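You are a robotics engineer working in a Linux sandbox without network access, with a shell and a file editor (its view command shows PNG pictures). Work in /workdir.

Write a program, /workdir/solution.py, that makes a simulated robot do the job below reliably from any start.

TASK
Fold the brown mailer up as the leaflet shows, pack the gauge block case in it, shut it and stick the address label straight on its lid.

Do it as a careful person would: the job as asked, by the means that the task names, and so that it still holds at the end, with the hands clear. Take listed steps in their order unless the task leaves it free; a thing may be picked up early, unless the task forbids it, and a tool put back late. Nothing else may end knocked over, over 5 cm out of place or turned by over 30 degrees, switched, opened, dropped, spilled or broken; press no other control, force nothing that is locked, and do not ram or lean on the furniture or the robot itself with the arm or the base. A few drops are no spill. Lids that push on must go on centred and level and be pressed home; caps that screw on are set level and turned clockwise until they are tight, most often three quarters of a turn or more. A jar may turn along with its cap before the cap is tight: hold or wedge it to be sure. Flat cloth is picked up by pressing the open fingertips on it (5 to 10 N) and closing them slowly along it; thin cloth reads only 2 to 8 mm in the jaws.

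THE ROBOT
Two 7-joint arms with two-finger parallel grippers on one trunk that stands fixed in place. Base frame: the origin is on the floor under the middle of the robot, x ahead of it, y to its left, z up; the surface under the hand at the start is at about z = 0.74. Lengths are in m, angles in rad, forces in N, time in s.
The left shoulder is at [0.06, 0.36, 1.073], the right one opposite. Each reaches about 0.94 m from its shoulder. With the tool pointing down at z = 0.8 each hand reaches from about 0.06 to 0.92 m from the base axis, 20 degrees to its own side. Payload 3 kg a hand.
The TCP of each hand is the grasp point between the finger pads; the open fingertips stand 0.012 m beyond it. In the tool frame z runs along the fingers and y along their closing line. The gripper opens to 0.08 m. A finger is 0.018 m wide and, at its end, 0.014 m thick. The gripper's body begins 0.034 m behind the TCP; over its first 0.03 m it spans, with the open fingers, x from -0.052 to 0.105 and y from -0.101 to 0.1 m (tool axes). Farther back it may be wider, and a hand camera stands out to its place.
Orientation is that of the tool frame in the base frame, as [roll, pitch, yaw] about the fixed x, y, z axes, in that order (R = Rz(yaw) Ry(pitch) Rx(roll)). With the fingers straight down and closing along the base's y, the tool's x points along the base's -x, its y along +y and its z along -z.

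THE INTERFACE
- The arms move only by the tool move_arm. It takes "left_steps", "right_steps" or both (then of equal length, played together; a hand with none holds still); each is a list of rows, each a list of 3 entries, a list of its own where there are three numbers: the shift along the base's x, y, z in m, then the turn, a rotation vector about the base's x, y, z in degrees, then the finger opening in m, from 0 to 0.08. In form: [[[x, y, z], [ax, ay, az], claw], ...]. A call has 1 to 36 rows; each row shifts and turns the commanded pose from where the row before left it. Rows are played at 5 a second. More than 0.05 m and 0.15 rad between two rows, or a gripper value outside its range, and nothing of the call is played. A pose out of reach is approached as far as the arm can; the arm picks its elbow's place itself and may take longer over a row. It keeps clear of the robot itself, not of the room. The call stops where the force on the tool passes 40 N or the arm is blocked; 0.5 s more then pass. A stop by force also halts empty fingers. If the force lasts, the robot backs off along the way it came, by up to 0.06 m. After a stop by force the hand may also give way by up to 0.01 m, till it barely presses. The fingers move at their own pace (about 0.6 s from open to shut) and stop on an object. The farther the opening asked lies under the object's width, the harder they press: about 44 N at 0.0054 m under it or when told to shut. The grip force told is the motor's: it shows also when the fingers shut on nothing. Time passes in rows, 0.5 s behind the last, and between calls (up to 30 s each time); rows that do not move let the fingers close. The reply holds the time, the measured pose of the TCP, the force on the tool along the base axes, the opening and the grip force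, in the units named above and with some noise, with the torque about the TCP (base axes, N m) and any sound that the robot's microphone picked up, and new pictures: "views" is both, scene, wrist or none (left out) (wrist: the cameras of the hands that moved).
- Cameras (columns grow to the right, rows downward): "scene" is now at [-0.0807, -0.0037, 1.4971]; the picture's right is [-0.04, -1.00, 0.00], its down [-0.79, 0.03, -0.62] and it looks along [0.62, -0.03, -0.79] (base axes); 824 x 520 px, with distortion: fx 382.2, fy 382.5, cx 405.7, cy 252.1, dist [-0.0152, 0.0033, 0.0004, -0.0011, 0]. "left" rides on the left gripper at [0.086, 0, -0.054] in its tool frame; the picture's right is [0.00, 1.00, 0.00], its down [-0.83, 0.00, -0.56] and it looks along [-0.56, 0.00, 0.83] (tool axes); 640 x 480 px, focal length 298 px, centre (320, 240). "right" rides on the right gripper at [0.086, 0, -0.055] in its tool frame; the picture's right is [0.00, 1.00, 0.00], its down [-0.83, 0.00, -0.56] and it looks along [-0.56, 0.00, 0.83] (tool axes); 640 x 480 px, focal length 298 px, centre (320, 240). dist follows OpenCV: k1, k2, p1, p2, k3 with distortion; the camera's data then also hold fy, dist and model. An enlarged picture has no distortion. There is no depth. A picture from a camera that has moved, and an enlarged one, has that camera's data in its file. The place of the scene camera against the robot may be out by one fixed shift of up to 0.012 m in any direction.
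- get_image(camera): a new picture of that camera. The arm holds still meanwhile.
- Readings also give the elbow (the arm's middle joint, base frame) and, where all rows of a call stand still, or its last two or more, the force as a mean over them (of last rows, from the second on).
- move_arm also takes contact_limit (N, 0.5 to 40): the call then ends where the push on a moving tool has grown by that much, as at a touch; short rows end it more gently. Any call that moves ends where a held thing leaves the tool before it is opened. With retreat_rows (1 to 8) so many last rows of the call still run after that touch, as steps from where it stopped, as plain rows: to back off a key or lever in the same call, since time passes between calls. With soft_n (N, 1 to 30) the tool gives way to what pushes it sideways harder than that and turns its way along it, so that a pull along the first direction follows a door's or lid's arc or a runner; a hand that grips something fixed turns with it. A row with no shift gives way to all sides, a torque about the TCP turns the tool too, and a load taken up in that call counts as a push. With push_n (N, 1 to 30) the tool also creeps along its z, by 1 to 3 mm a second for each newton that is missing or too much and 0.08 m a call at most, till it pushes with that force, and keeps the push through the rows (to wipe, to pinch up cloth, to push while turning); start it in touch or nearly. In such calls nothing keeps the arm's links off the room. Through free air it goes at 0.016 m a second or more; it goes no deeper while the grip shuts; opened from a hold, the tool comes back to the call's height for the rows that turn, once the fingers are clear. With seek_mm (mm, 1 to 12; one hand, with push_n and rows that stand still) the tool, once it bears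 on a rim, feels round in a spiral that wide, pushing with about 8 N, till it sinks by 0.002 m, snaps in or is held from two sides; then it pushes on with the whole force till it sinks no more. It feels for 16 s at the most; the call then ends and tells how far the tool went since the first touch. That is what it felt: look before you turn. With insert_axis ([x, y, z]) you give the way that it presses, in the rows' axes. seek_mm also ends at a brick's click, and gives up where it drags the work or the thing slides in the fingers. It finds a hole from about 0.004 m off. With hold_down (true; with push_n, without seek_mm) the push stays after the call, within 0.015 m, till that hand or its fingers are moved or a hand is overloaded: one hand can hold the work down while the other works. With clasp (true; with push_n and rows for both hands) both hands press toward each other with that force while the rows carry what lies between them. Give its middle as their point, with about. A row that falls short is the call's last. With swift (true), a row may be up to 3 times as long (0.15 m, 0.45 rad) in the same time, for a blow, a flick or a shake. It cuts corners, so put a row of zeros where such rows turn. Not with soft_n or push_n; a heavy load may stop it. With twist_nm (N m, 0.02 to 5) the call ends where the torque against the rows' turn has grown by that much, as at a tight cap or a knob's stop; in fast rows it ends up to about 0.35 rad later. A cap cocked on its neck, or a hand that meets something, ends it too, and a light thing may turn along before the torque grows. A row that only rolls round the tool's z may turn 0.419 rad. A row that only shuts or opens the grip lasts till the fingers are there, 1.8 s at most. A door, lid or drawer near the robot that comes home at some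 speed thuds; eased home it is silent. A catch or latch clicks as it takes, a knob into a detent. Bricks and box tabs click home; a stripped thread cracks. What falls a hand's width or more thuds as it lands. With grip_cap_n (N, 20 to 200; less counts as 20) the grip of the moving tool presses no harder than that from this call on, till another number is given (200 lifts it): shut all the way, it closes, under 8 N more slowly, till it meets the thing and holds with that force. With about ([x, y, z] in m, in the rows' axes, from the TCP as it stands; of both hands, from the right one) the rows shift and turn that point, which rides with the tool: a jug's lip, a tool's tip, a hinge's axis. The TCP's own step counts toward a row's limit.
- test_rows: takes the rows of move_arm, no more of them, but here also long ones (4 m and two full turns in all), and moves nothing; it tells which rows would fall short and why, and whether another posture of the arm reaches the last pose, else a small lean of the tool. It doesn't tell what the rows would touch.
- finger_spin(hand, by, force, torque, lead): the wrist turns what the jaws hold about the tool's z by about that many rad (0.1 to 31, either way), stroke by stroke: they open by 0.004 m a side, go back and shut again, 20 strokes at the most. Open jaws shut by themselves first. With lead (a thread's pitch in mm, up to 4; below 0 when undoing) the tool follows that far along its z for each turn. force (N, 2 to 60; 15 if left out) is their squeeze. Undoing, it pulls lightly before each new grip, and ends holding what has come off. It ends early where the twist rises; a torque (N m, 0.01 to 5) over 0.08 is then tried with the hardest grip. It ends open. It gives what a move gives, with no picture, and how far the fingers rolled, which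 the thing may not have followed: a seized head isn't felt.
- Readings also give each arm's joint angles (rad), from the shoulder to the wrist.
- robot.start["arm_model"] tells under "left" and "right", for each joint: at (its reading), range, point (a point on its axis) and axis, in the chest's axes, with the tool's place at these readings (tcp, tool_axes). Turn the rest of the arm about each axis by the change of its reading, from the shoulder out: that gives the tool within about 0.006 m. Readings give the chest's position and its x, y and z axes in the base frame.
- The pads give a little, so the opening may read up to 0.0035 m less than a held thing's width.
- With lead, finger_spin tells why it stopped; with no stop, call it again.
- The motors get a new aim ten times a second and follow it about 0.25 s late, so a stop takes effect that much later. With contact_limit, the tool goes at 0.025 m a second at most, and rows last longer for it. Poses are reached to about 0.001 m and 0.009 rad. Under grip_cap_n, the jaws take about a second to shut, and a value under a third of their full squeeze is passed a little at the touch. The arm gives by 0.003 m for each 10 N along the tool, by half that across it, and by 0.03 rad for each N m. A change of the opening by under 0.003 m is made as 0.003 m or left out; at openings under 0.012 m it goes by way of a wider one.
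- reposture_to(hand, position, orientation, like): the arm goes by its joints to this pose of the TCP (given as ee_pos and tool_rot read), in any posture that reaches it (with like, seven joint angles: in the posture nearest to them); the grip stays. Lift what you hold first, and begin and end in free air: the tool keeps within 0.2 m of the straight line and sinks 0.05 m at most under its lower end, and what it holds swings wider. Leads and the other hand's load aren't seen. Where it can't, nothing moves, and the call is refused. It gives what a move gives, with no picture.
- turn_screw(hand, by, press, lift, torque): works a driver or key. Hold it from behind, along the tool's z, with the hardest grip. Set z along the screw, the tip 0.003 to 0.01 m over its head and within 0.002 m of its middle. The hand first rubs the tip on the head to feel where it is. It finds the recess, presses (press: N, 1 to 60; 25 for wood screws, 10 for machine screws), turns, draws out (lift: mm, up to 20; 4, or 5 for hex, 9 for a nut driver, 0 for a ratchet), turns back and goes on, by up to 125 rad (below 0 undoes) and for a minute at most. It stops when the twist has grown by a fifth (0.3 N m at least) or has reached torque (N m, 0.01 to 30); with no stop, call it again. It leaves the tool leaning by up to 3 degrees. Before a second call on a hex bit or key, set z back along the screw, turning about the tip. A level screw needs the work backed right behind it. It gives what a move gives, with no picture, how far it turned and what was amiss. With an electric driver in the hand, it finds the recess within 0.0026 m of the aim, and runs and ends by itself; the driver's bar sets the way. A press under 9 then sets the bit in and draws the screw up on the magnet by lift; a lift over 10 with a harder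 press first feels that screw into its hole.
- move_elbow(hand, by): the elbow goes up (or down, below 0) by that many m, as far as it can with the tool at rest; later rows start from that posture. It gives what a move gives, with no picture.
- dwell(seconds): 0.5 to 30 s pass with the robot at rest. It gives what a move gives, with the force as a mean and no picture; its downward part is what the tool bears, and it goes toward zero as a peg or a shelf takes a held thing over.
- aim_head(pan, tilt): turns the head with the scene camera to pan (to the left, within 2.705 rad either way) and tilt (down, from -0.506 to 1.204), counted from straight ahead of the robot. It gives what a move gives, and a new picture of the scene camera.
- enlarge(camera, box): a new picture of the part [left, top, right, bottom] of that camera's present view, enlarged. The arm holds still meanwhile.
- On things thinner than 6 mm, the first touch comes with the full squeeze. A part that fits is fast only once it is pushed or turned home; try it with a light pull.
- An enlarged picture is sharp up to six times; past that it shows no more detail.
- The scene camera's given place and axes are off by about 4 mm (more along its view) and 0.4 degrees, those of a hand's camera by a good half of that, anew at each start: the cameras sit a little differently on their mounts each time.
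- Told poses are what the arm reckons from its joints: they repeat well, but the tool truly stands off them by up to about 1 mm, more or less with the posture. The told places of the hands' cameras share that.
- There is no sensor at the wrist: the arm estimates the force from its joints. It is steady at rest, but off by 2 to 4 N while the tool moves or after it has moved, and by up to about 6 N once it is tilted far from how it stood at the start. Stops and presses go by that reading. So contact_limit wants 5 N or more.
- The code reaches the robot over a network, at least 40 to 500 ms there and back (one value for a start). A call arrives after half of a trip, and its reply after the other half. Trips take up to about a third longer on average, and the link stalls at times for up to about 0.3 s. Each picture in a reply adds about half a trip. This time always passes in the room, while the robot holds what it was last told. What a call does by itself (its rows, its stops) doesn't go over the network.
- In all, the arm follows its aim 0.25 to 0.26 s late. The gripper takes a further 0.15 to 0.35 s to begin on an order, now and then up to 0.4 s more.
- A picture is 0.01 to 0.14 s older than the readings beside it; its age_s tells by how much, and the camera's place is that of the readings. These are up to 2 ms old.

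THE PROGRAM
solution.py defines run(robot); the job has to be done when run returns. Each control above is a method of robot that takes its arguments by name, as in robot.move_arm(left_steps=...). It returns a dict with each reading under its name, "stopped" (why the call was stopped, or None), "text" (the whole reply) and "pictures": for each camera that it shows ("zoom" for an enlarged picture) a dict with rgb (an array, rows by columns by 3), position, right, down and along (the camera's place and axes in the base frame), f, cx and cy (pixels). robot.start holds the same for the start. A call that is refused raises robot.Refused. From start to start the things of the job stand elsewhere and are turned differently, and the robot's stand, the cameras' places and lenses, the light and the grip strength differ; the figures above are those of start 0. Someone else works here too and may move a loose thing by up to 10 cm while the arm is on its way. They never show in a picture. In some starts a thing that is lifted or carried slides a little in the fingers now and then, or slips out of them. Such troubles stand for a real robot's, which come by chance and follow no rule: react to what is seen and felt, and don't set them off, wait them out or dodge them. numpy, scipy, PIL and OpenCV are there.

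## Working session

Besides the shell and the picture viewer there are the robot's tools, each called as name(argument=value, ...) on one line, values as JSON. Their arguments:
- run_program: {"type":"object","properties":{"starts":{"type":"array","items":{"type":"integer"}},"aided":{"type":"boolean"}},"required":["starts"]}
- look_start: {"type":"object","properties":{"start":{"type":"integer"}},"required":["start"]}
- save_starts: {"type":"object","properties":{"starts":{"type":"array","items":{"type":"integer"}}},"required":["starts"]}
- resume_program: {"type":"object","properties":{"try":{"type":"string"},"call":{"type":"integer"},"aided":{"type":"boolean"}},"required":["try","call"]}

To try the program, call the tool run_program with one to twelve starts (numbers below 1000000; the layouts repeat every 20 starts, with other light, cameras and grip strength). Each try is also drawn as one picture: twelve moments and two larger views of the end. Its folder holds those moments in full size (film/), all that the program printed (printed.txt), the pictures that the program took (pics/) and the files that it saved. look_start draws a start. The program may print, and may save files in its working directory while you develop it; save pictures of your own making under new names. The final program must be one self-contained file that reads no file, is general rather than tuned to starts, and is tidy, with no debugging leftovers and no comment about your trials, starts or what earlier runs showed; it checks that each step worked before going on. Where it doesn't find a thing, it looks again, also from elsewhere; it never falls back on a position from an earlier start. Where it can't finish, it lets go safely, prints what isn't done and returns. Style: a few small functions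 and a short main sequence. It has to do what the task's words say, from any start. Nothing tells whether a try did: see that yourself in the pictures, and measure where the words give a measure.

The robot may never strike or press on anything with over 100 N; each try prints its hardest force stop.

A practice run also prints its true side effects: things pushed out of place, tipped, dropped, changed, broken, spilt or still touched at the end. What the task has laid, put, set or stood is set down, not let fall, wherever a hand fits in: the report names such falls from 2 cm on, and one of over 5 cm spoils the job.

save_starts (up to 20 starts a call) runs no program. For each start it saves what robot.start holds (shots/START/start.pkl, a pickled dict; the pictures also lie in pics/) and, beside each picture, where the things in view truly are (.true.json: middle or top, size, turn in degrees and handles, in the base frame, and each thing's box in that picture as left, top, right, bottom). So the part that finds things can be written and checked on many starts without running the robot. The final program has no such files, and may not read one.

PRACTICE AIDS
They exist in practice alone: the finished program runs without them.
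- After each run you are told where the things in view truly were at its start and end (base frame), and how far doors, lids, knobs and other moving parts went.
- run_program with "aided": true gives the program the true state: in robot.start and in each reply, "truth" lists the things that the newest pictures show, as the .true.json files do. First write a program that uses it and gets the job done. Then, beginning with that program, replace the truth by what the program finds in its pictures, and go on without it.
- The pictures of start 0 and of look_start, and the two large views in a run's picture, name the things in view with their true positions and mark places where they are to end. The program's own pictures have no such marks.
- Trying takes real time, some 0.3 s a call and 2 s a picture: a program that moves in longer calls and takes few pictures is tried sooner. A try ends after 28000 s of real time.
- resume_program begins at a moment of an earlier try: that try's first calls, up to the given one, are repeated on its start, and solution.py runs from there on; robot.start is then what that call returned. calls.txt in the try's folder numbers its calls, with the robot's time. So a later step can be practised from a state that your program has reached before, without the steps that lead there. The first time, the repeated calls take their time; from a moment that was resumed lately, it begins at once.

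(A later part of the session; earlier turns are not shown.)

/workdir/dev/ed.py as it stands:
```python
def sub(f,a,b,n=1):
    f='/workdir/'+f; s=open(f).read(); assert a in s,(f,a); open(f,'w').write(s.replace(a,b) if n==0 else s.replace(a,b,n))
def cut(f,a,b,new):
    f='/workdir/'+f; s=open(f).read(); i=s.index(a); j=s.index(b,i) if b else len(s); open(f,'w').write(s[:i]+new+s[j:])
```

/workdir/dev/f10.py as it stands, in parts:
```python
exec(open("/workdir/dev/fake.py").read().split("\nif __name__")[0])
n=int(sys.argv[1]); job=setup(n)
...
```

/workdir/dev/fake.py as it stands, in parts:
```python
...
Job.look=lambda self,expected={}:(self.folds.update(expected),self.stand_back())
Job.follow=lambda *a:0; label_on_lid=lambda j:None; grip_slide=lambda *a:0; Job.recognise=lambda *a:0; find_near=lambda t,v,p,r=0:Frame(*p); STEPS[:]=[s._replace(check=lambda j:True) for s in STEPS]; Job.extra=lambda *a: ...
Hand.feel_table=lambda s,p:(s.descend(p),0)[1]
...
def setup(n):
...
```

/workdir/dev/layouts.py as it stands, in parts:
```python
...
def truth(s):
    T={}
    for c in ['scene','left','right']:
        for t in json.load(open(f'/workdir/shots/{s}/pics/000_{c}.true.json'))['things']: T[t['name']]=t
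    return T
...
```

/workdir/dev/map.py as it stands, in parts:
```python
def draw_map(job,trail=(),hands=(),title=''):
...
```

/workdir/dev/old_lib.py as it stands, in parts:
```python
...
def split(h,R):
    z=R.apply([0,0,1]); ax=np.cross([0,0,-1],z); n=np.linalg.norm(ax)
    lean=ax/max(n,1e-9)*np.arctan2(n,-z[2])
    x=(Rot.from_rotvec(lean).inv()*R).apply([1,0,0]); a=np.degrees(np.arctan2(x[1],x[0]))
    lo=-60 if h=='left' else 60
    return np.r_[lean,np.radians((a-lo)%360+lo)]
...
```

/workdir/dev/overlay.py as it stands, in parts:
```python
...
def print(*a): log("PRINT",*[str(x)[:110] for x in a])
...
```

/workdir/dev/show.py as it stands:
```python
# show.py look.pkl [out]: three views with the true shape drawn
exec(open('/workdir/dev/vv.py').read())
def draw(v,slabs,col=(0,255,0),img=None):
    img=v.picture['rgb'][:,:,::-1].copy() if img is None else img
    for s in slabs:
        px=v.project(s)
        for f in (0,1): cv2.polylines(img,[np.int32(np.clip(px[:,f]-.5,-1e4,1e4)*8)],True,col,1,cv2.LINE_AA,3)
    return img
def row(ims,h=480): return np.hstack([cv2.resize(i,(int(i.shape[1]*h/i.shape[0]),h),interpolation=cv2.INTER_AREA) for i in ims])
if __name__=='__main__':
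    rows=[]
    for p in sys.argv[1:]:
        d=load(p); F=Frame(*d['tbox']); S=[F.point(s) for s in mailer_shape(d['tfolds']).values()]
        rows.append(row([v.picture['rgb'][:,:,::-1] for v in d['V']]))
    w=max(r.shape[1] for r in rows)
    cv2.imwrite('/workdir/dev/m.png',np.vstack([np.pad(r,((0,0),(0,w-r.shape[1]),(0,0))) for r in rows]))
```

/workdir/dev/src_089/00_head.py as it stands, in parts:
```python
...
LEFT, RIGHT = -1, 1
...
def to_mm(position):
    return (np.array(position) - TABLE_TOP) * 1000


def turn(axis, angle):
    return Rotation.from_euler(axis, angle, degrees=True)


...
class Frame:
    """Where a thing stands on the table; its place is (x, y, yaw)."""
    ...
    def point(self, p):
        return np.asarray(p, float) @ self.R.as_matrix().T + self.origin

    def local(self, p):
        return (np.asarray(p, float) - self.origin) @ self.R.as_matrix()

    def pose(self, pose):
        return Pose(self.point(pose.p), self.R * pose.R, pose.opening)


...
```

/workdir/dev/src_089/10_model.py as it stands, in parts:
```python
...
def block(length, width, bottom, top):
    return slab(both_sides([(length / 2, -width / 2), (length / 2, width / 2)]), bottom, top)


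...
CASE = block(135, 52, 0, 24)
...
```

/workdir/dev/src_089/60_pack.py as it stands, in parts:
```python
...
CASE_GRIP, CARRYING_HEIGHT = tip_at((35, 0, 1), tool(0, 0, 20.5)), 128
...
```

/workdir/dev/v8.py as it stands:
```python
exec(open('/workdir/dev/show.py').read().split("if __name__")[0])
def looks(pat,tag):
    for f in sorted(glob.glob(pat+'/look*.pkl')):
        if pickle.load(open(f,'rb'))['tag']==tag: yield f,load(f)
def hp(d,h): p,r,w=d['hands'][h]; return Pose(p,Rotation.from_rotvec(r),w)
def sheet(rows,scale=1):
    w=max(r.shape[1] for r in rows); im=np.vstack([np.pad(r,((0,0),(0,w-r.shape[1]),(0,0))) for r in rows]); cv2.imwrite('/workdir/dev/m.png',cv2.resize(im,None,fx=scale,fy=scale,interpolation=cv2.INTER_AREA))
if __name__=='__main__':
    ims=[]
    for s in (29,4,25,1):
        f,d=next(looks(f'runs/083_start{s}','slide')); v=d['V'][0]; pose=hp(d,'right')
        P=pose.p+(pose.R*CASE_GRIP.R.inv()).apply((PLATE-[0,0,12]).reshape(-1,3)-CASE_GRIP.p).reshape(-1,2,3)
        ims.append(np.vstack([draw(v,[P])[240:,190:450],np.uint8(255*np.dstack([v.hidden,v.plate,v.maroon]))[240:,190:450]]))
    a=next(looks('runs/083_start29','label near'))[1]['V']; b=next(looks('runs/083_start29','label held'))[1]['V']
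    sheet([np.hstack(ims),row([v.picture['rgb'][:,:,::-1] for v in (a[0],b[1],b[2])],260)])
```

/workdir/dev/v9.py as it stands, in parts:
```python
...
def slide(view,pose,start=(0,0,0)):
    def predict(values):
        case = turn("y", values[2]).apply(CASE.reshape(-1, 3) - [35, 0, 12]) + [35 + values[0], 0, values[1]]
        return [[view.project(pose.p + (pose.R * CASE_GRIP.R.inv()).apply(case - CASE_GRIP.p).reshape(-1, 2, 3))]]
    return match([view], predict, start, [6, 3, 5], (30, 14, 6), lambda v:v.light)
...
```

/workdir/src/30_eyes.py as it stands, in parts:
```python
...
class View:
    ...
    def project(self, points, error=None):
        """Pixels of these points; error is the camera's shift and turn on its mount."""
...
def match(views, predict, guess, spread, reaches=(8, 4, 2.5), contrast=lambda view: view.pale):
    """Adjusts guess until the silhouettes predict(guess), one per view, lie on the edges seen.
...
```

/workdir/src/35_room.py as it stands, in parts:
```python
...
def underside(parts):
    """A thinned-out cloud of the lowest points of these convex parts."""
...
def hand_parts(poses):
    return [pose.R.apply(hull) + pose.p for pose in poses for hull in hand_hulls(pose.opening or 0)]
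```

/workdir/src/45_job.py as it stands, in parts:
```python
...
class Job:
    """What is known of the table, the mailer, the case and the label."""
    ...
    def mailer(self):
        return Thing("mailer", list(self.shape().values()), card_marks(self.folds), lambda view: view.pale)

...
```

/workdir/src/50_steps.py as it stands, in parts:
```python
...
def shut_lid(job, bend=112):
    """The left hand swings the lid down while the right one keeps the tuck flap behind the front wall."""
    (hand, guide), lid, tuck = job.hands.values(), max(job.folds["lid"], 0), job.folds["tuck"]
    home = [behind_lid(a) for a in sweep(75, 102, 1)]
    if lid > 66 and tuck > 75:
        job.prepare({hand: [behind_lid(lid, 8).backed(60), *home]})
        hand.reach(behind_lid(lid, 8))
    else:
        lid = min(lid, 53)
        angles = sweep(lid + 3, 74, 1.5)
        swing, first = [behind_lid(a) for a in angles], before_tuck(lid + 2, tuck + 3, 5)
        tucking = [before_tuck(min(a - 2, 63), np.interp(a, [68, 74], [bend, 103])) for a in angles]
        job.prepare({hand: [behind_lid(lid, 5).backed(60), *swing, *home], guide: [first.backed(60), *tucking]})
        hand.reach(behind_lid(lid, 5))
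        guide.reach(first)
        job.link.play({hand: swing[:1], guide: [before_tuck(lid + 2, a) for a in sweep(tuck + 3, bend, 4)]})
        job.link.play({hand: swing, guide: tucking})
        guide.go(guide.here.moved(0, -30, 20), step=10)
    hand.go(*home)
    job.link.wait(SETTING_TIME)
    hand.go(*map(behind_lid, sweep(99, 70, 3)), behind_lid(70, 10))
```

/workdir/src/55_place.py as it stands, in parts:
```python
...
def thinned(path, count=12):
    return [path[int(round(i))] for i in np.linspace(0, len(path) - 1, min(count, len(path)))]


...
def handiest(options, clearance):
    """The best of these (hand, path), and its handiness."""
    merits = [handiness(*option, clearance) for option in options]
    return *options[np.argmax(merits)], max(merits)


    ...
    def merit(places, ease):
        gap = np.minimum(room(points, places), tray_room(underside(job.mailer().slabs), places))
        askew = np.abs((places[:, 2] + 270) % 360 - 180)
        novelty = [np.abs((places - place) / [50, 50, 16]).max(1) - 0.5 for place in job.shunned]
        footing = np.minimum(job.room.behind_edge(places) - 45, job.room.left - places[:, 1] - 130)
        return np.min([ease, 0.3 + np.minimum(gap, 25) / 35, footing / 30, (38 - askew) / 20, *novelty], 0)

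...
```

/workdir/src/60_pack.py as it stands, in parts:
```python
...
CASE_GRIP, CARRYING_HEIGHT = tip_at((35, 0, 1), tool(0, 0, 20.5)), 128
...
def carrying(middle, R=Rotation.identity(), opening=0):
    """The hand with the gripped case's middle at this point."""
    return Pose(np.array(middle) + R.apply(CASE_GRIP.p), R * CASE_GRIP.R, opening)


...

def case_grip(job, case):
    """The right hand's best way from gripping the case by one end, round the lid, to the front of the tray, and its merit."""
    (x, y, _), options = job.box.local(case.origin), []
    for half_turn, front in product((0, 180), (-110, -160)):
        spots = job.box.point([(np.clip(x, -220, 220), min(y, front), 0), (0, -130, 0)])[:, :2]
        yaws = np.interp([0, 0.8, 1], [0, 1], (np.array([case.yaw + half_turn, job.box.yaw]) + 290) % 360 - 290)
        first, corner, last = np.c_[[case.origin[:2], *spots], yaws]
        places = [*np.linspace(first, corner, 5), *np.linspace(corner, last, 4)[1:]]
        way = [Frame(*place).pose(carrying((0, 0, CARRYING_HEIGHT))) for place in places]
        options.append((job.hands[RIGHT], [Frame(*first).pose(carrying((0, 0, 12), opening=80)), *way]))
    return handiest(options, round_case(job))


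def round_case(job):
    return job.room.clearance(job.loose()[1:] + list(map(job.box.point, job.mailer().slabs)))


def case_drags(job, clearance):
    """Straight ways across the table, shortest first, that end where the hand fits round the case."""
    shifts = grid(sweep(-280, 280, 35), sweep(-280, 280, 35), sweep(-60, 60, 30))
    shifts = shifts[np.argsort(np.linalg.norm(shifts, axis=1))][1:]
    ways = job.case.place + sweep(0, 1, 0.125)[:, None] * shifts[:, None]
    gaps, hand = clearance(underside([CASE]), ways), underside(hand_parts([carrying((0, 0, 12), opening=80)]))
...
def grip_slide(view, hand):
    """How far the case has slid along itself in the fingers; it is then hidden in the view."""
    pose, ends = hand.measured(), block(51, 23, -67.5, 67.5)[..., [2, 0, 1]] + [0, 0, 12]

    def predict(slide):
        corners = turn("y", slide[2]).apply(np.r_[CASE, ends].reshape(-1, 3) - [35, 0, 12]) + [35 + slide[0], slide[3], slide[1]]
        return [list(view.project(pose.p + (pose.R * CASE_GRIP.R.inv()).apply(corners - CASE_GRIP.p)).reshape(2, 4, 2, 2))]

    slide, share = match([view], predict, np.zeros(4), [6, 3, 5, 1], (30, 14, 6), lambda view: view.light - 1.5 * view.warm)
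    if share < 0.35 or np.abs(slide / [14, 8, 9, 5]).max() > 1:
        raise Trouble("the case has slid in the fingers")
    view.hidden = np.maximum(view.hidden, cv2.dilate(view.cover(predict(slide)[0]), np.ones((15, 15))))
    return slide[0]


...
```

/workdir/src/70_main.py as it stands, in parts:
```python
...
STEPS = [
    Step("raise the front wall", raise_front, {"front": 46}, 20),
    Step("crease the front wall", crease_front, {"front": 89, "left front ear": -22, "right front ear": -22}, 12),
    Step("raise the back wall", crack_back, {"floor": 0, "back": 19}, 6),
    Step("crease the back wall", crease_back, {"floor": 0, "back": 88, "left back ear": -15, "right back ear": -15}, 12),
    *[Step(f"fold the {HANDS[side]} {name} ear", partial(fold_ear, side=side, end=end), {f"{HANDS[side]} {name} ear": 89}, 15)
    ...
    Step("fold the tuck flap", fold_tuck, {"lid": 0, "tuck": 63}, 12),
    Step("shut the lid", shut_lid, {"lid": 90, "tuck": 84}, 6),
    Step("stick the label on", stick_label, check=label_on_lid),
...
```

```bash
cd /workdir && cat > dev/v16.py <<'E'
exec(open("/workdir/dev/v8.py").read().split("\nif __name__")[0])
D=[]
for run in sorted(glob.glob('/workdir/runs/090*')+glob.glob('/workdir/runs/088*')):
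    for k,(f,d) in enumerate(looks(run,'slide')):
        view=d['V'][0]; pose=hp(d,'right'); T=d['truth']['gauge block case']
        true=(pose.R*CASE_GRIP.R.inv()).inv().apply(to_mm(T['centre'])-pose.p)+CASE_GRIP.p
        out=[]
        for contrast,w,h in ((lambda v:v.light,52,24),(lambda v:v.light-1.5*v.warm,51,23),(lambda v:v.light-.7*v.warm,51,23),(lambda v:v.light,51,23)):
            ends=block(w,h,-67.5,67.5)[..., [2, 0, 1]] + [0, 0, 12]
            def predict(slide):
                corners = turn("y", slide[2]).apply(np.r_[CASE, ends].reshape(-1, 3) - [35, 0, 12]) + [35 + slide[0], slide[3], slide[1]]
                return [list(view.project(pose.p + (pose.R * CASE_GRIP.R.inv()).apply(corners - CASE_GRIP.p)).reshape(2, 4, 2, 2))]
            s,share=match([view], predict, np.zeros(4), [6, 3, 5, 1], (30, 14, 6),contrast)
            out+=[s[0]-true[0],share]
        D.append([*true,T['tilt'],*out]); 
        print(run[-2:],k,np.round(D[-1],1).tolist())
        if len(D) in (3,4): 
            im=view.picture['rgb'][...,::-1].copy()
            for P in predict(np.array([true[0],true[2],0,true[1]]))[0][:1]:
                for p in P.reshape(-1,2): cv2.circle(im,tuple(np.int32(p)),3,(0,255,0),-1)
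            cv2.imwrite(f'/workdir/dev/m{len(D)-3}.png',im)
D=np.array(D); print(D.mean(0).round(2),D.std(0).round(2))
E
python3 dev/v16.py | tail -50
```

```text
61 0 [-1.3, 0.2, -3.0, 4.0, -2.2, 0.7, -0.5, 0.7, -0.4, 0.7, -0.9, 0.7]
61 1 [-3.1, 1.3, -3.7, 40.0, -0.7, 0.8, -0.5, 0.8, -0.5, 0.7, -0.6, 0.8]
62 0 [1.9, 0.5, 0.1, 0.0, -1.1, 0.9, -1.9, 0.9, -2.1, 0.9, -2.2, 0.9]
62 1 [2.0, -0.3, 0.9, 38.0, -1.7, 0.7, -1.3, 0.9, -1.4, 0.8, -1.7, 0.8]
69 0 [-1.0, -0.6, -1.3, 1.0, -1.0, 0.7, 0.2, 0.7, 2.1, 0.6, 0.5, 0.6]
69 1 [-0.6, -0.3, -0.8, 38.0, -1.4, 0.7, -2.2, 0.7, -2.1, 0.6, -1.3, 0.6]
71 0 [-0.8, 0.5, -0.5, 1.0, -0.5, 0.6, 0.8, 0.7, 1.3, 0.7, 0.7, 0.6]
71 1 [-1.7, 0.7, 0.1, 39.0, -1.8, 0.7, -2.9, 0.8, -2.5, 0.7, -1.2, 0.7]
72 0 [3.4, -0.3, -3.1, 5.0, -1.3, 0.8, -2.9, 0.9, -2.8, 0.9, -3.0, 0.8]
72 1 [4.6, -0.3, -9.4, 46.0, -1.1, 0.9, -2.1, 0.9, -2.6, 0.9, -2.5, 0.9]
72 2 [-0.4, -0.1, -0.3, 1.0, -0.5, 0.7, -2.3, 0.8, -1.0, 0.8, -0.6, 0.7]
72 3 [-1.0, -0.4, -0.7, 39.0, -0.6, 0.7, -1.4, 0.6, -1.0, 0.6, -0.5, 0.6]
73 0 [-1.5, 0.3, -0.3, 2.0, -1.7, 0.8, 0.4, 0.6, 0.4, 0.5, -0.5, 0.7]
73 1 [-1.2, 0.0, -1.1, 38.0, -1.5, 0.8, -1.4, 0.9, -3.6, 0.8, -3.2, 0.8]
74 0 [-0.9, -1.1, -2.3, 4.0, -2.9, 0.7, -3.4, 0.8, -3.5, 0.8, -3.4, 0.8]
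74 1 [0.3, 0.1, -2.6, 40.0, -4.1, 0.7, -6.0, 0.7, -4.7, 0.7, -5.9, 0.6]
75 0 [1.8, -0.0, 0.5, 1.0, -2.1, 0.9, -2.5, 0.9, -3.0, 0.9, -2.6, 0.9]
75 1 [2.4, -0.0, 0.1, 39.0, -1.0, 0.8, -1.5, 0.8, -1.4, 0.8, -1.3, 0.8]
76 0 [-1.4, -0.4, -0.9, 1.0, -1.2, 0.6, -2.6, 0.7, -2.4, 0.7, -4.5, 0.5]
76 1 [-1.1, 0.1, -1.2, 39.0, -1.8, 0.8, -1.6, 0.8, -1.7, 0.8, -1.6, 0.8]
79 0 [-0.8, -0.3, -0.1, 0.0, -0.3, 0.8, -0.3, 0.8, -0.3, 0.8, -0.2, 0.8]
79 1 [-0.5, -0.5, -0.6, 38.0, -0.6, 0.8, -0.7, 0.7, -0.7, 0.7, -0.5, 0.7]
80 0 [3.0, -0.1, -7.3, 10.0, -2.0, 0.7, -3.9, 0.7, -4.5, 0.7, -3.5, 0.6]
84 0 [-1.4, -0.5, 0.2, 1.0, -3.7, 0.7, -2.4, 0.8, -6.0, 0.7, -4.1, 0.7]
84 1 [-0.3, -0.8, 0.3, 38.0, -1.8, 0.7, -2.4, 0.8, -2.7, 0.8, -1.7, 0.8]
85 0 [0.2, -0.1, 0.3, 0.0, -1.4, 0.7, -2.1, 0.9, -1.0, 0.8, -1.0, 0.7]
85 1 [-0.6, 0.5, -1.0, 38.0, -1.5, 0.7, -2.7, 0.7, -2.5, 0.8, -2.2, 0.7]
86 0 [-2.2, 0.6, -0.7, 0.0, -0.8, 0.8, -5.9, 0.7, -5.2, 0.7, -1.0, 0.7]
86 1 [-1.6, 0.3, -0.6, 38.0, -1.3, 0.8, -3.8, 0.8, -3.5, 0.8, -1.4, 0.7]
87 0 [-1.0, 0.5, -0.1, 1.0, -0.7, 0.7, -1.0, 0.7, -1.0, 0.6, -1.0, 0.6]
87 1 [-1.2, 0.1, 0.6, 39.0, -0.6, 0.7, -3.2, 0.7, -2.4, 0.6, -2.0, 0.6]
88 0 [-0.5, -1.9, -1.0, 2.0, -8.2, 0.6, -5.6, 0.6, -7.9, 0.6, -8.1, 0.5]
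88 1 [-1.4, 1.8, -2.1, 40.0, -7.0, 0.7, -4.2, 0.7, -4.5, 0.7, -6.8, 0.7]
90 0 [-1.1, -0.3, 0.8, 0.0, -2.0, 0.7, -2.4, 0.7, -2.1, 0.7, -2.2, 0.7]
90 1 [-0.7, 0.9, 1.1, 38.0, -2.0, 0.8, -4.1, 0.8, -4.2, 0.8, -2.1, 0.8]
91 0 [-1.1, 0.1, -2.8, 6.0, -2.4, 0.7, -2.3, 0.7, -1.8, 0.6, -2.5, 0.6]
91 1 [-0.6, -0.3, -3.6, 41.0, -3.0, 0.8, -1.9, 0.8, -4.9, 0.8, -6.4, 0.8]
97 0 [-0.3, 0.1, -0.5, 2.0, -2.3, 0.7, -6.0, 0.6, -5.8, 0.6, -4.4, 0.6]
97 1 [-0.5, 2.1, -0.9, 39.0, -3.0, 0.7, -2.5, 0.8, -2.3, 0.7, -2.3, 0.7]
98 0 [-0.8, 0.0, -4.0, 6.0, -1.4, 0.7, -2.4, 0.8, -2.1, 0.8, -1.7, 0.7]
98 1 [1.4, -0.4, -8.9, 45.0, -2.0, 0.5, -2.1, 0.5, -1.0, 0.5, -1.1, 0.5]
98 2 [0.5, -0.2, -2.0, 2.0, -1.1, 0.8, -0.6, 0.8, -1.1, 0.8, -1.1, 0.8]
98 3 [1.8, -0.7, -2.5, 40.0, -1.1, 0.6, -3.1, 0.7, -3.1, 0.7, -3.8, 0.5]
[-0.2  0.  -1.5 20.5 -1.9  0.7 -2.4  0.8 -2.4  0.7 -2.3  0.7] [ 1.6  0.7  2.3 18.8  1.5  0.1  1.6  0.1  1.9  0.1  1.9  0.1]
```

```bash
cd /workdir && grep -h "shut lid\|press label" runs/090*/*/log.txt runs/090*/log.txt runs/088*/log.txt 2>/dev/null | cut -c1-150 | head -50; ls runs/090_start84 | head -70 | tr '\n' ' '; cat dev/v8.py
```

```text
@1138.8 shut lid: L=87 TF=93 err [1.8 1.5 0.2] TF93-8 F 10
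@1241.3 press label down: L=92 err [ 1.5  0.8 -0.3] F 12
@1458.0 shut lid: L=88 TF=91 err [-1.3  0.9  0.2] TF91-9 LLW94-9 F 7
@1574.7 press label down: L=92 err [-1.1  0.3  0.2] TF88-8 LLW94-9 F 12
@1516.5 shut lid: L=87 TF=93 err [ 0.1  0.4 -0.3] TF93-7 F 10
@1630.9 press label down: L=92 err [-0.2  0.3  0.3] F 12
@1256.5 shut lid: L=88 TF=91 err [-2.1 -0.1  0.2] TF91-16 F 10
@1297.8 shut lid: L=90 TF=89 err [-2.3 -0.9  0.6] TF89-10 F 6
@1405.4 press label down: L=92 err [-1.8 -1.3  0.7] TF88-8 F 14
@1195.2 shut lid: L=87 TF=93 err [ 0.3 -0.9  0.2] F 10
@1305.1 press label down: L=92 err [-0.1 -0.1 -0.1] F 5
@1653.7 shut lid: L=88 TF=91 err [ 0.2  0.7 -0.5] LLW96-10 F 13
@1770.7 press label down: L=92 err [ 0.1  0.8 -0.1] LLW96-11 F 12
@1835.0 shut lid: L=70 TF=102 err [ 0.6  1.  -0. ] F 25
@1880.1 shut lid: L=70 TF=102 err [ 1.1  1.1 -0.3] TF102+8 F 25
@1924.9 shut lid: L=70 TF=102 err [ 1.2  1.6 -0.4] LLW95-9 F 25
@1968.7 shut lid: L=70 TF=102 err [ 0.8  0.8 -0.5] LLW95-11 F 25
@2014.2 shut lid: L=70 TF=102 err [1.3 1.  0.1] TF102+7 LLW95-11 F 23
@1244.8 shut lid: L=87 TF=92 err [-0.8  0.6  0.3] TF92-12 LLW93-7 F 9
@1356.2 press label down: L=92 err [-1.3  1.4  0.2] LLW93-7 F 13
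@1823.5 shut lid: L=87 TF=92 err [ 0.2 -0.8 -0. ] TF92-13 F 7
@1931.5 press label down: L=92 err [ 0.7 -3.   0.2] TF88-8 ROW89+14 F 9
@1211.9 shut lid: L=42 TF=64 err [-0.6  0.8  0.3] F 18
@1280.8 shut lid: L=42 TF=64 err [0.7 1.3 0.2] F 17
@1349.1 shut lid: L=42 TF=64 err [0.1 1.4 0.3] F 15
@1417.9 shut lid: L=42 TF=64 err [-0.3  1.4  0.1] F 16
@1487.8 shut lid: L=72 TF=101 err [0.  1.5 0.3] F 9
@1347.0 shut lid: L=38 TF=64 err [-0.9 -0.3  0.3] F 26
@1411.3 shut lid: L=53 TF=51 err [-1.   0.2 -0.2] RLW89+8 F 34
@1474.1 shut lid: L=53 TF=51 err [-0.7 -0.3 -0.2] RLW89+10 F 32
@1537.4 shut lid: L=53 TF=51 err [ 0.  0. -0.] RLW89+10 F 30
@1602.0 shut lid: L=53 TF=51 err [-0.1  0.4  0.4] RLW89+10 F 28
@1156.5 shut lid: L=53 TF=51 err [-0.5  0.2  0.2] F 35
@1210.5 shut lid: L=53 TF=51 err [-0.6  0.3  0.1] F 36
@1264.0 shut lid: L=92 TF=88 err [-0.1  0.   0.2] LLW94-8 F 28
@1365.1 press label down: L=92 err [ 0.7 -0.5 -0.4] LLW94-10 ROW89+7 F 14
@1347.7 shut lid: L=53 TF=51 err [-0.4 -0.1 -0.2] F 35
@1401.7 shut lid: L=53 TF=50 err [ 0.1  0.2 -0.2] F 35
@1455.5 shut lid: L=53 TF=50 err [-0.  -0.1 -0.4] F 32
@1508.7 shut lid: L=53 TF=50 err [0.6 0.1 0.2] F 33
@1562.6 shut lid: L=53 TF=50 err [ 0.5  0.5 -0.4] F 32
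@1390.3 shut lid: L=92 TF=88 err [ 0.1 -0.2 -0.1] L92+29 TF88-8 F 29
@1445.6 shut lid: L=92 TF=88 err [ 0.4 -1.1 -0. ] LLW96-11 F 27
@1553.5 press label down: L=92 err [ 1.3 -0.8 -0.1] LLW96-12 F 13
@1497.2 shut lid: L=38 TF=65 err [-0.6  2.3  0.3] F 27
@1554.5 shut lid: L=53 TF=52 err [-0.1  1.8  0.2] F 35
@1610.3 shut lid: L=53 TF=51 err [ 0.5  2.1 -0.5] F 35
@1667.1 shut lid: L=53 TF=51 err [-0.2  1.7 -0.2] F 33
@1723.8 shut lid: L=53 TF=51 err [ 0.8  1.9 -0.2] F 31
@1131.0 shut lid: L=37 TF=64 err [-0.1  0.8  0.1] F 28
calls.txt film film.png log.txt look01.pkl look02.pkl look03.pkl look04.pkl look05.pkl look06.pkl look07.pkl look08.pkl look09.pkl look10.pkl look11.pkl look12.pkl look13.pkl look14.pkl look15.pkl look16.pkl look17.pkl look18.pkl look19.pkl look20.pkl look21.pkl look22.pkl look23.pkl look24.pkl look25.pkl look26.pkl look27.pkl look28.pkl look29.pkl look30.pkl look31.pkl look32.pkl look33.pkl look34.pkl look35.pkl look36.pkl look37.pkl look38.pkl look39.pkl look40.pkl look41.pkl look42.pkl look43.pkl look44.pkl look45.pkl look46.pkl look47.pkl look48.pkl look49.pkl look50.pkl look51.pkl look52.pkl look53.pkl look54.pkl look55.pkl pics printed.txt solution.py state_1036.7.pkl state_106.1.pkl state_1076.2.pkl state_1138.8.pkl state_1199.2.pkl state_1241.3.pkl state_154.0.pkl state_191.6.pkl exec(open('/workdir/dev/show.py').read().split("if __name__")[0])
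def looks(pat,tag):
    for f in sorted(glob.glob(pat+'/look*.pkl')):
        if pickle.load(open(f,'rb'))['tag']==tag: yield f,load(f)
def hp(d,h): p,r,w=d['hands'][h]; return Pose(p,Rotation.from_rotvec(r),w)
def sheet(rows,scale=1):
    w=max(r.shape[1] for r in rows); im=np.vstack([np.pad(r,((0,0),(0,w-r.shape[1]),(0,0))) for r in rows]); cv2.imwrite('/workdir/dev/m.png',cv2.resize(im,None,fx=scale,fy=scale,interpolation=cv2.INTER_AREA))
if __name__=='__main__':
    ims=[]
    for s in (29,4,25,1):
        f,d=next(looks(f'runs/083_start{s}','slide')); v=d['V'][0]; pose=hp(d,'right')
        P=pose.p+(pose.R*CASE_GRIP.R.inv()).apply((PLATE-[0,0,12]).reshape(-1,3)-CASE_GRIP.p).reshape(-1,2,3)
        ims.append(np.vstack([draw(v,[P])[240:,190:450],np.uint8(255*np.dstack([v.hidden,v.plate,v.maroon]))[240:,190:450]]))
    a=next(looks('runs/083_start29','label near'))[1]['V']; b=next(looks('runs/083_start29','label held'))[1]['V']
    sheet([np.hstack(ims),row([v.picture['rgb'][:,:,::-1] for v in (a[0],b[1],b[2])],260)])
```

```bash
cd /workdir && cp -r src dev/src_090 && python3 - <<'E'
import sys; sys.path.insert(0,'dev')
from ed import *
sub('src/60_pack.py','''    """How far the case has slid along itself in the fingers; it is then hidden in the view."""''','''    """How far the case has slid along itself in the fingers, beyond the error of measuring; it is then hidden in the view."""''')
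sub('src/60_pack.py','    return slide[0]\n','    return slide[0] - np.clip(slide[0], -5, 1)\n')
sub('src/70_main.py','''{"lid": 90, "tuck": 84}, 6),''','''{"lid": 90, "tuck": 84}, 12, lambda job: job.folds["lid"] > 84),''')
sub('src/50_steps.py','if lid > 66 and tuck > 75:','if lid > 66 and tuck > 72:')
sub('dev/fake.py',"Job.follow=lambda *a:0;","case_in_tray=lambda j:Frame(7*(-1)**j.link.robot.rows,0); Job.follow=lambda *a:0;")
E
(time python3 dev/fake.py 0 2 13 10 > dev/fake.out 2>&1 &) ; python3 dev/fake.py 11 18 6 1 > dev/f1.out 2>&1; sleep 20; cut -c1-170 dev/fake.out dev/f1.out
```

```text
PRINT ===== 0 edge 294.0 [ 465.6  -40.5 -104.1]
   site raise front wall [ 465.6  -40.5 -104.1] -> [439. -40. -90.] 0.16 1.0
   site crease back wall [439. -40. -90.] -> [ 369.   -73.3 -103.7] -1.75 0.83
   site fold right back ear [ 369.   -73.3 -103.7] -> [419. 110. -90.] 0.05 0.61
   tight fold left back ear -1.46 0.44
   site fold left back ear [419. 110. -90.] -> [459.  143.3 -72.9] -1.46 0.44
   tight fold left back ear 0.44 0.44
   site fold left front ear [459.  143.3 -72.9] -> [ 469.  -106.7  -96.9] -0.51 0.94
   site roll left wall [ 469.  -106.7  -96.9] -> [459.  -23.3 -86.6] 0.1 0.77
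   tight pack case -0.44 0.35
   site pack case [459.  -23.3 -86.6] -> [419.  -23.3 -86.6] -0.44 0.35
   tight pack case 0.37 0.35
PRINT Trying to pack the case: there is no room to shift the case
   at pack_case:103 take_case:88 free_case:26   [-503.6   11.1  300. ] [0. 0. 0.] [454.7 -46.3 300. ] [0. 0. 0.]
   site centre case [419.  -23.3 -86.6] -> [569.  -23.3 -90. ] 0.51 1.0
   site fold tuck flap [569.  -23.3 -90. ] -> [439.  -40.  -72.9] -1.88 0.97
rows 2870 cpu 64.15944957733154
PRINT ===== 2 edge 396.0 [ 543.  -135.5  -62.5]
   site raise front wall [ 543.  -135.5  -62.5] -> [521.  -73.3 -90. ] 0.53 1.0
   site crease back wall [521.  -73.3 -90. ] -> [ 471.   -73.3 -100.3] -0.52 1.0
   site fold right back ear [ 471.   -73.3 -100.3] -> [481.  -23.3 -90. ] -0.42 1.0
   site fold right front ear [481.  -23.3 -90. ] -> [581. -40. -90.] 0.37 1.0
   site fold left back ear [581. -40. -90.] -> [471.  -56.7 -96.9] -0.29 0.93
   site pack case [471.  -56.7 -96.9] -> [511.   -6.7 -79.7] 0.33 1.0
   dragged
   drag [35. 35.  0.] 0 w 80 ease 0.57 cpu 2
rows 2791 cpu 30.10267162322998
PRINT ===== 13 edge 246.0 [396.5  46.5 -91.4]
   site raise back wall [396.5  46.5 -91.4] -> [ 411.   60. -114.] 0.29 0.64
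   site crease back wall [ 411.   60. -114.] -> [ 321.    -6.7 -114. ] -1.47 0.69
   tight fold right back ear -0.62 0.43
   site fold right back ear [ 321.    -6.7 -114. ] -> [371.   26.7 -93.4] -0.62 0.43
   tight fold right back ear 0.43 0.5
   tight fold right front ear 0.06 0.35
   site fold right front ear [371.   26.7 -93.4] -> [431.   26.7 -86.6] 0.06 0.35
   tight fold right front ear 0.35 0.35
   site fold left back ear [431.   26.7 -86.6] -> [421.  -23.3 -93.4] -1.06 0.69
   site fold left front ear [421.  -23.3 -93.4] -> [ 491.   -23.3 -103.7] 0.26 0.8
   site roll left wall [ 491.   -23.3 -103.7] -> [461.  -40.  -83.1] -1.47 0.83
   site roll right wall [461.  -40.  -83.1] -> [481.   76.7 -86.6] -0.65 0.81
   site fold right wing [481.   76.7 -86.6] -> [471.   76.7 -90. ] 0.44 1.0
   site pack case [471.   76.7 -90. ] -> [421.   76.7 -72.9] -1.06 0.98
   dragged
   drag [-35.   0.   0.] 60 w 80 ease 1.23 cpu 2
rows 2915 cpu 37.484418630599976
PRINT ===== 10 edge 246.0 [ 405.2   88.7 -113.4]
   site raise front wall [ 405.2   88.7 -113.4] -> [331.   -6.7 -83.1] -0.89 0.97
   site raise front wall [345.5  34.7 -94.8] -> [331.   -6.7 -83.1] 0.48 0.97
   site raise back wall [331.   -6.7 -83.1] -> [411.   43.3 -96.9] -0.01 0.52
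   site crease back wall [411.   43.3 -96.9] -> [ 331.    -6.7 -110.6] -1.12 0.83
   site fold right back ear [ 331.    -6.7 -110.6] -> [411. 160. -90.] -0.38 0.52
   tight fold right front ear 0.39 0.46
   tight fold left back ear -1.12 0.39
   site fold left back ear [411. 160. -90.] -> [451.  160.  -69.4] -1.12 0.39
   tight fold left back ear 0.43 0.39
   tight fold left front ear -0.66 0.33
   site fold left front ear [451.  160.  -69.4] -> [ 411.   -56.7 -103.7] -0.66 0.33
   tight fold left front ear 0.33 0.33
   site roll left wall [ 411.   -56.7 -103.7] -> [ 381.    76.7 -103.7] 0.1 0.69
   site roll right wall [ 381.    76.7 -103.7] -> [ 451.    76.7 -100.3] 0.16 0.83
   tight pack case -0.13 0.44
   site pack case [ 451.    76.7 -100.3] -> [361.   60.  -69.4] -0.13 0.44
   tight pack case 0.44 0.44
   dragged
   drag [ 35. 210.   0.] 30 w 24 ease 1.23 cpu 24
rows 3079 cpu 84.53451204299927
PRINT ===== 11 edge 298.0 [491.6 -11.2  73.6]
   site raise front wall [491.6 -11.2  73.6] -> [453.   26.7 -93.4] -6.28 1.0
   site raise front wall [442.4  -3.4  39.2] -> [423.  10. -90.] -4.56 1.0
   site raise front wall [404.9   0.2   4.4] -> [423.  10. -90.] -2.82 1.0
   site crease back wall [423.  10. -90.] -> [ 373.   -23.3 -107.1] -0.79 1.0
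   site fold right back ear [ 373.   -23.3 -107.1] -> [413.   43.3 -90. ] -0.09 0.63
   site fold right front ear [413.   43.3 -90. ] -> [433.  160.  -86.6] 0.4 0.65
   site fold left back ear [433.  160.  -86.6] -> [393. -40. -90.] -1.54 0.57
   site fold left front ear [393. -40. -90.] -> [ 463.   -40.  -110.6] 0.26 0.63
   site roll left wall [ 463.   -40.  -110.6] -> [433.   43.3 -96.9] -1.01 0.98
   site pack case [433.   43.3 -96.9] -> [443.   43.3 -76.3] -0.02 0.98
rows 3092 cpu 60.5171754360199
PRINT ===== 18 edge 346.0 [491.4  65.4 126.1]
   site raise front wall [491.4  65.4 126.1] -> [501.  -23.3 -90. ] -5.3 1.0
   site raise front wall [481.1  53.8 145.9] -> [481.  -23.3 -90. ] -4.3 1.0
   site raise front wall [436.2  32.2 180.7] -> [431.  -23.3 -90. ] -2.57 1.0
   site raise front wall [418.7  10.6 215.4] -> [421.  -23.3 -90. ] -0.83 1.0
   site crease back wall [420.1 -11.  250.1] -> [421. -40. -90.] -0.99 1.0
   site fold right back ear [421. -40. 270.] -> [421.  -23.3 -90. ] 0.44 0.77
   site fold right front ear [421.  -23.3 270. ] -> [471.  10. -66.] -0.09 0.52
   site fold left back ear [471.  10. 294.] -> [ 501.   -73.3 -107.1] -1.47 0.77
   site roll left wall [501.  -73.3 252.9] -> [471.  -40.  -79.7] -1.4 0.9
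   site roll right wall [471.  -40.  280.3] -> [481.   26.7 -90. ] -0.68 1.0
   dragged
   drag [  0. 105.   0.] 30 w 80 ease 0.88 cpu 6
rows 3091 cpu 88.98912477493286
PRINT ===== 6 edge 246.0 [ 374.8  -30.6 -120.9]
   site raise front wall [ 374.8  -30.6 -120.9] -> [371. -40. -90.] 0.36 1.0
   site crease back wall [371. -40. -90.] -> [ 321.  -106.7 -110.6] -1.47 0.77
   site fold right back ear [ 321.  -106.7 -110.6] -> [391.  -73.3 -76.3] -0.68 0.52
   tight fold right front ear -0.7 0.39
   site fold right front ear [391.  -73.3 -76.3] -> [421.  110.  -83.1] -0.7 0.39
   tight fold right front ear 0.4 0.43
   tight fold left back ear -0.52 0.44
   site fold left back ear [421.  110.  -83.1] -> [ 411.  -123.3  -93.4] -0.52 0.44
   tight fold left back ear 0.44 0.44
   site fold left front ear [ 411.  -123.3  -93.4] -> [411.  -73.3 -93.4] 0.44 0.57
   site roll left wall [411.  -73.3 -93.4] -> [441.  -40.  -83.1] 0.2 0.77
   site roll right wall [441.  -40.  -83.1] -> [451.   26.7 -93.4] 0.1 0.85
   site pack case [451.   26.7 -93.4] -> [441.  -23.3 -66. ] -0.93 0.57
rows 2949 cpu 39.181684255599976
PRINT ===== 1 edge 396.0 [544.5 -70.1 -86.5]
   site raise front wall [544.5 -70.1 -86.5] -> [511.  -56.7 -93.4] 0.16 1.0
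   site crease back wall [511.  -56.7 -93.4] -> [471. -90. -90.] -0.36 0.98
   site fold right back ear [471. -90. -90.] -> [471.  -23.3 -90. ] 0.03 1.0
   site fold right front ear [471.  -23.3 -90. ] -> [511.   43.3 -79.7] 0.29 1.0
   site fold left back ear [511.   43.3 -79.7] -> [ 471.  -173.3  -96.9] -0.38 0.79
   site roll left wall [ 471.  -173.3  -96.9] -> [ 531.  -156.7  -90. ] 0.43 1.0
   site roll right wall [ 531.  -156.7  -90. ] -> [531.  -73.3 -90. ] -0.42 1.0
   site pack case [531.  -73.3 -90. ] -> [481.  -23.3 -72.9] -0.17 0.91
rows 2838 cpu 33.9320707321167
real	3m37.244s
user	3m31.233s
sys	0m0.925s
```

```bash
cd /workdir && cat dev/f10.py; cat dev/map.py | head -30; python3 - <<'E'
import sys; sys.path.insert(0,'dev')
from layouts import truth
for k,t in truth(0).items():
    if not k.startswith('brown mailer '): print(k,t.get('centre'),t.get('size'),t.get('yaw'))
E
```

```text
exec(open("/workdir/dev/fake.py").read().split("\nif __name__")[0])
n=int(sys.argv[1]); job=setup(n)
for s in STEPS[:12]: job.folds.update(s.folds)
job.box=Frame(*map(float,sys.argv[2:5])); cl=round_case(job); t=time.time()
builtins.print('left',job.room.left,'case',job.case.place)
for x in range(int(job.room.edge)+330,int(job.room.edge)+60,-50):
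    builtins.print(x,' | '.join(' '.join('%4.1f'%max(-.9,case_grip(job,Frame(x,y,a))[2]) if cl(underside([CASE]),[x,y,a])>8 else '   .' for a in (0,45,90,135)) for y in range(-50,-260,-50)))
builtins.print(time.time()-t)
def draw_map(job,trail=(),hands=(),title=''):
    H=job.room.heights; S=2
    im=cv2.resize(np.uint8(255-np.clip(H,0,200))[::-1,::-1],None,fx=S,fy=S,interpolation=cv2.INTER_NEAREST); im=cv2.cvtColor(im,cv2.COLOR_GRAY2BGR)
    P=lambda p:np.int32(np.c_[(650-p.reshape(-1,3)[:,1])/5*S,(1000-p.reshape(-1,3)[:,0])/5*S])
    def poly(s,c): cv2.polylines(im,[cv2.convexHull(P(s))],True,c,1)
    for s in job.loose(): poly(s,(0,140,0))
    cv2.polylines(im,[P(np.array([[job.room.edge+job.room.slant*y,y,0] for y in(-700,600)]))],False,(0,0,0))
    for k,(F,slabs) in enumerate(trail):
        for s in slabs: poly(F.point(s),[(0,0,255),(255,0,0),(0,180,255),(200,0,200)][k%4])
    for s in hands: poly(s,(120,120,0))
    im=im[40:340,80:500].copy(); cv2.putText(im,title,(4,16),0,.6,(0,0,0),2); return im
brown mailer [0.465, -0.039, 0.741] [0.176, 0.105, 0.003] -104.0
gauge block case [0.558, -0.265, 0.752] [0.135, 0.052, 0.024] -106.0
address label [0.559, 0.198, 0.815] [0.06, 0.08, 0.0] -59.0
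label feeder [0.596, 0.221, 0.777] [0.12, 0.118, 0.075] -59.0
small round plug gauge [0.48, -0.407, 0.786] [0.023, 0.023, 0.082] -90.0
```

View /workdir/start0/pics/000_scene.png

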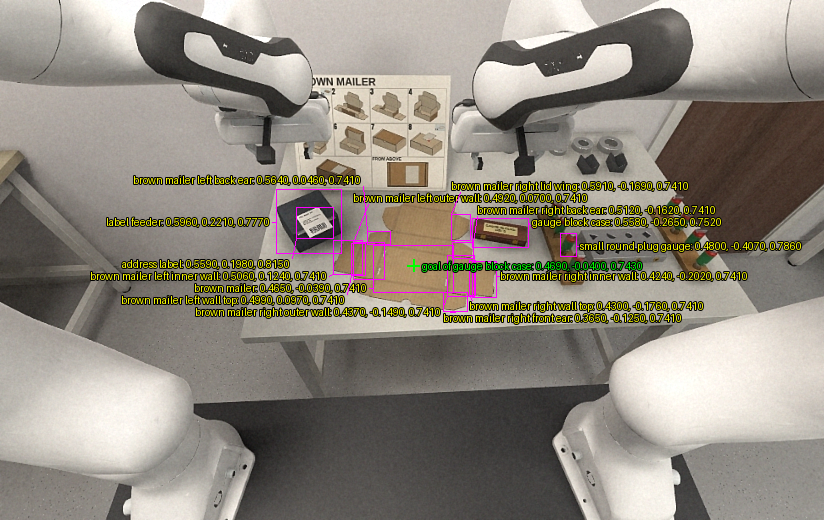

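```bash
cd /workdir && cat > dev/f11.py <<'E'
exec(open("/workdir/dev/fake.py").read().split("\nif __name__")[0]); exec(open("/workdir/dev/map.py").read())
n=int(sys.argv[1]); job=setup(n)
for s in STEPS[:12]: job.folds.update(s.folds)
job.box=Frame(*map(float,sys.argv[2:5])); cl=round_case(job); t=time.time()
h,path,m=case_grip(job,job.case); builtins.print('now',job.case.place,m)
hand=underside(hand_parts([carrying((0, 0, 12), opening=80)]))
builtins.print('gaps',[cl(hand,job.case.place+[0,0,y]) for y in (0,180)], cl(underside([CASE]),job.case.place))
ways=case_drags(job,cl); builtins.print(len(ways))
for w in thinned(ways,25): builtins.print(w[-1],'%.2f'%case_grip(job,Frame(*w[-1]))[2],end='; ')
cv2.imwrite('/workdir/dev/m.png',cv2.resize(draw_map(job,[(job.box,job.mailer().slabs)],hand_parts(path[:1])),None,fx=2,fy=2))
E
python3 dev/f11.py 0 419 -23.3 -86.6; python3 dev/f10.py 0 419 -23.3 -86.6
```

```text
now [ 558. -265. -106.] -0.38214284
gaps [np.float32(-25.3145), np.float32(45.0465)] 52.525
311
[ 558. -265. -136.] 0.03; [ 593. -300. -106.] -0.34; [ 523. -265. -166.] 0.05; [ 523. -300.  -46.] -0.38; [ 488. -230. -136.] 0.03; [ 488. -265. -166.] 0.05; [ 488. -195. -106.] -0.24; [ 593. -160. -106.] -0.18; [ 628. -195.  -46.] -0.05; [ 453. -230. -166.] 0.07; [ 663. -195. -166.] -0.48; [ 698. -230. -106.] -0.31; [ 663. -160. -106.] -0.22; [ 628. -125. -106.] -0.10; [ 418. -195.  -46.] -0.03; [ 733. -230. -136.] -0.44; [ 733. -300. -166.] 0.05; [ 733. -335. -136.] 0.03; [ 768. -300. -106.] -0.34; [ 768. -230.  -46.] -0.11; [ 803. -265. -106.] -0.34; [ 803. -300.  -46.] -0.72; [ 838. -265. -106.] -0.34; [ 838. -300.  -46.] -0.72; [ 838. -405.  -76.] -0.81; left 301.9639216829523 case [ 558. -265. -106.]
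624  0.0  0.2  0.1 -0.3 | -0.1 -0.1  0.1 -0.3 | -0.4 -0.3 -0.1  0.0 |  0.1 -0.4 -0.2 -0.1 |  0.0  0.0 -0.3 -0.1
574  0.0  0.0  0.0  0.1 |  0.0  0.0  0.1  0.2 |  0.0  0.3 -0.1  0.1 |  0.1  0.2 -0.2 -0.1 |  0.0  0.0 -0.4 -0.1
524    .    . -0.2    . |    .    .  0.1    . |  0.2  0.0 -0.1    . |  0.1  0.2 -0.2 -0.1 |  0.0  0.0 -0.4 -0.1
474    .    .    .    . |    .    .    .    . |  0.2    .    .    . |  0.1  0.0 -0.2 -0.0 |  0.0  0.0 -0.7 -0.1
424    .    .    .    . |    .    .    .    . | -0.2    .    .    . |  0.1  0.0 -0.2 -0.0 |  0.0  0.0 -0.6 -0.1
374    .    .    .    . |    .    .    .    . | -0.3    .    .    . |  0.0 -0.0 -0.2 -0.0 |  0.0  0.0 -0.3 -0.1
27.28245759010315
```

View /workdir/dev/m.png

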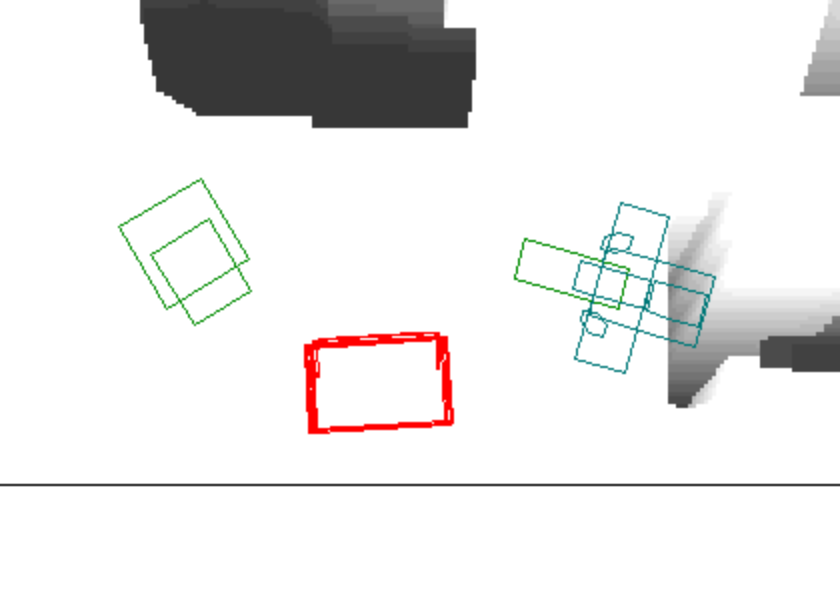

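```bash
cd /workdir && python3 - <<'E'
import sys; sys.path.insert(0,'dev')
from ed import *
cut('src/60_pack.py','def case_grip(job, case):','def round_case','''def case_grip(job, case):
    """The right hand's best way from gripping the case by one end to the front of the tray, and its merit.

    The way leads round the lid; only if that is hard does it lead over it.
    """
    (x, y, _), best = job.box.local(case.origin), (None, -np.inf)
    for corners, height in (([(np.clip(x, -220, 220), min(y, front), 0) for front in (-110, -160)], CARRYING_HEIGHT), ([(0, -105, 0)], 240)):
        options = []
        for half_turn, corner in product((0, 180), corners):
            yaws = np.interp([0, 0.8, 1], [0, 1], (np.array([case.yaw + half_turn, job.box.yaw]) + 290) % 360 - 290)
            first, corner, last = np.c_[[case.origin[:2], *job.box.point([corner, (0, -130, 0)])[:, :2]], yaws]
            way = [Frame(*place).pose(carrying((0, 0, height))) for place in np.linspace(first, corner, 5)]
            way += [Frame(*place).pose(carrying((0, 0, z)))
                    for *place, z in np.linspace([*corner, height], [*last, CARRYING_HEIGHT], 4)[1:]]
            options.append((job.hands[RIGHT], [Frame(*first).pose(carrying((0, 0, 12), opening=80)), *way]))
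        best = max(best, handiest(options, job.round_case)[1:], key=lambda pick: pick[1])
        if best[1] > 0.45:
            break
    return best


''')
E
sed -i 's/job.round_case/round_case(job)/' src/60_pack.py; sed -i 's/h,path,m=case_grip/path,m=case_grip/; s/w\[-1\]))\[2\]/w[-1]))[1]/' dev/f11.py; sed -i 's/a))\[2\])/a))[1])/' dev/f10.py; python3 dev/f11.py 0 419 -23.3 -86.6; python3 dev/f10.py 0 419 -23.3 -86.6
```

```text
now [ 558. -265. -106.] -0.38214284
gaps [np.float32(-25.3145), np.float32(45.0465)] 52.525
311
[ 558. -265. -136.] 0.38; [ 593. -300. -106.] -0.23; [ 523. -265. -166.] 0.37; [ 523. -300.  -46.] 0.10; [ 488. -230. -136.] 0.39; [ 488. -265. -166.] 0.35; [ 488. -195. -106.] 0.40; [ 593. -160. -106.] 0.40; [ 628. -195.  -46.] 0.37; [ 453. -230. -166.] 0.36; [ 663. -195. -166.] 0.37; [ 698. -230. -106.] 0.40; [ 663. -160. -106.] 0.40; [ 628. -125. -106.] 0.40; [ 418. -195.  -46.] 0.36; [ 733. -230. -136.] 0.39; [ 733. -300. -166.] 0.37; [ 733. -335. -136.] 0.39; [ 768. -300. -106.] 0.37; [ 768. -230.  -46.] -0.11; [ 803. -265. -106.] 0.37; [ 803. -300.  -46.] 0.32; [ 838. -265. -106.] 0.37; [ 838. -300.  -46.] 0.32; [ 838. -405.  -76.] 0.28; left 301.9639216829523 case [ 558. -265. -106.]
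624  0.0  0.4  0.4 -0.1 |  0.0  0.2  0.4 -0.1 |  0.4  0.4  0.4  0.0 |  0.4  0.4  0.4  0.4 |  0.4  0.4  0.2  0.4
574  0.0  0.4  0.0  0.4 |  0.0  0.4  0.4  0.4 |  0.0  0.4  0.4  0.4 |  0.4  0.4  0.4  0.4 |  0.4  0.4 -0.4  0.4
524    .    . -0.2    . |    .    .  0.4    . |  0.4  0.2  0.4    . |  0.4  0.4  0.4  0.4 |  0.4  0.4 -0.4  0.4
474    .    .    .    . |    .    .    .    . |  0.4    .    .    . |  0.4  0.4  0.4  0.4 |  0.4  0.4 -0.3  0.4
424    .    .    .    . |    .    .    .    . | -0.2    .    .    . |  0.2  0.1  0.4  0.4 |  0.4  0.3 -0.3  0.2
374    .    .    .    . |    .    .    .    . |  0.1    .    .    . |  0.0 -0.0  0.3  0.4 |  0.4  0.4  0.0  0.4
35.96404147148132
```

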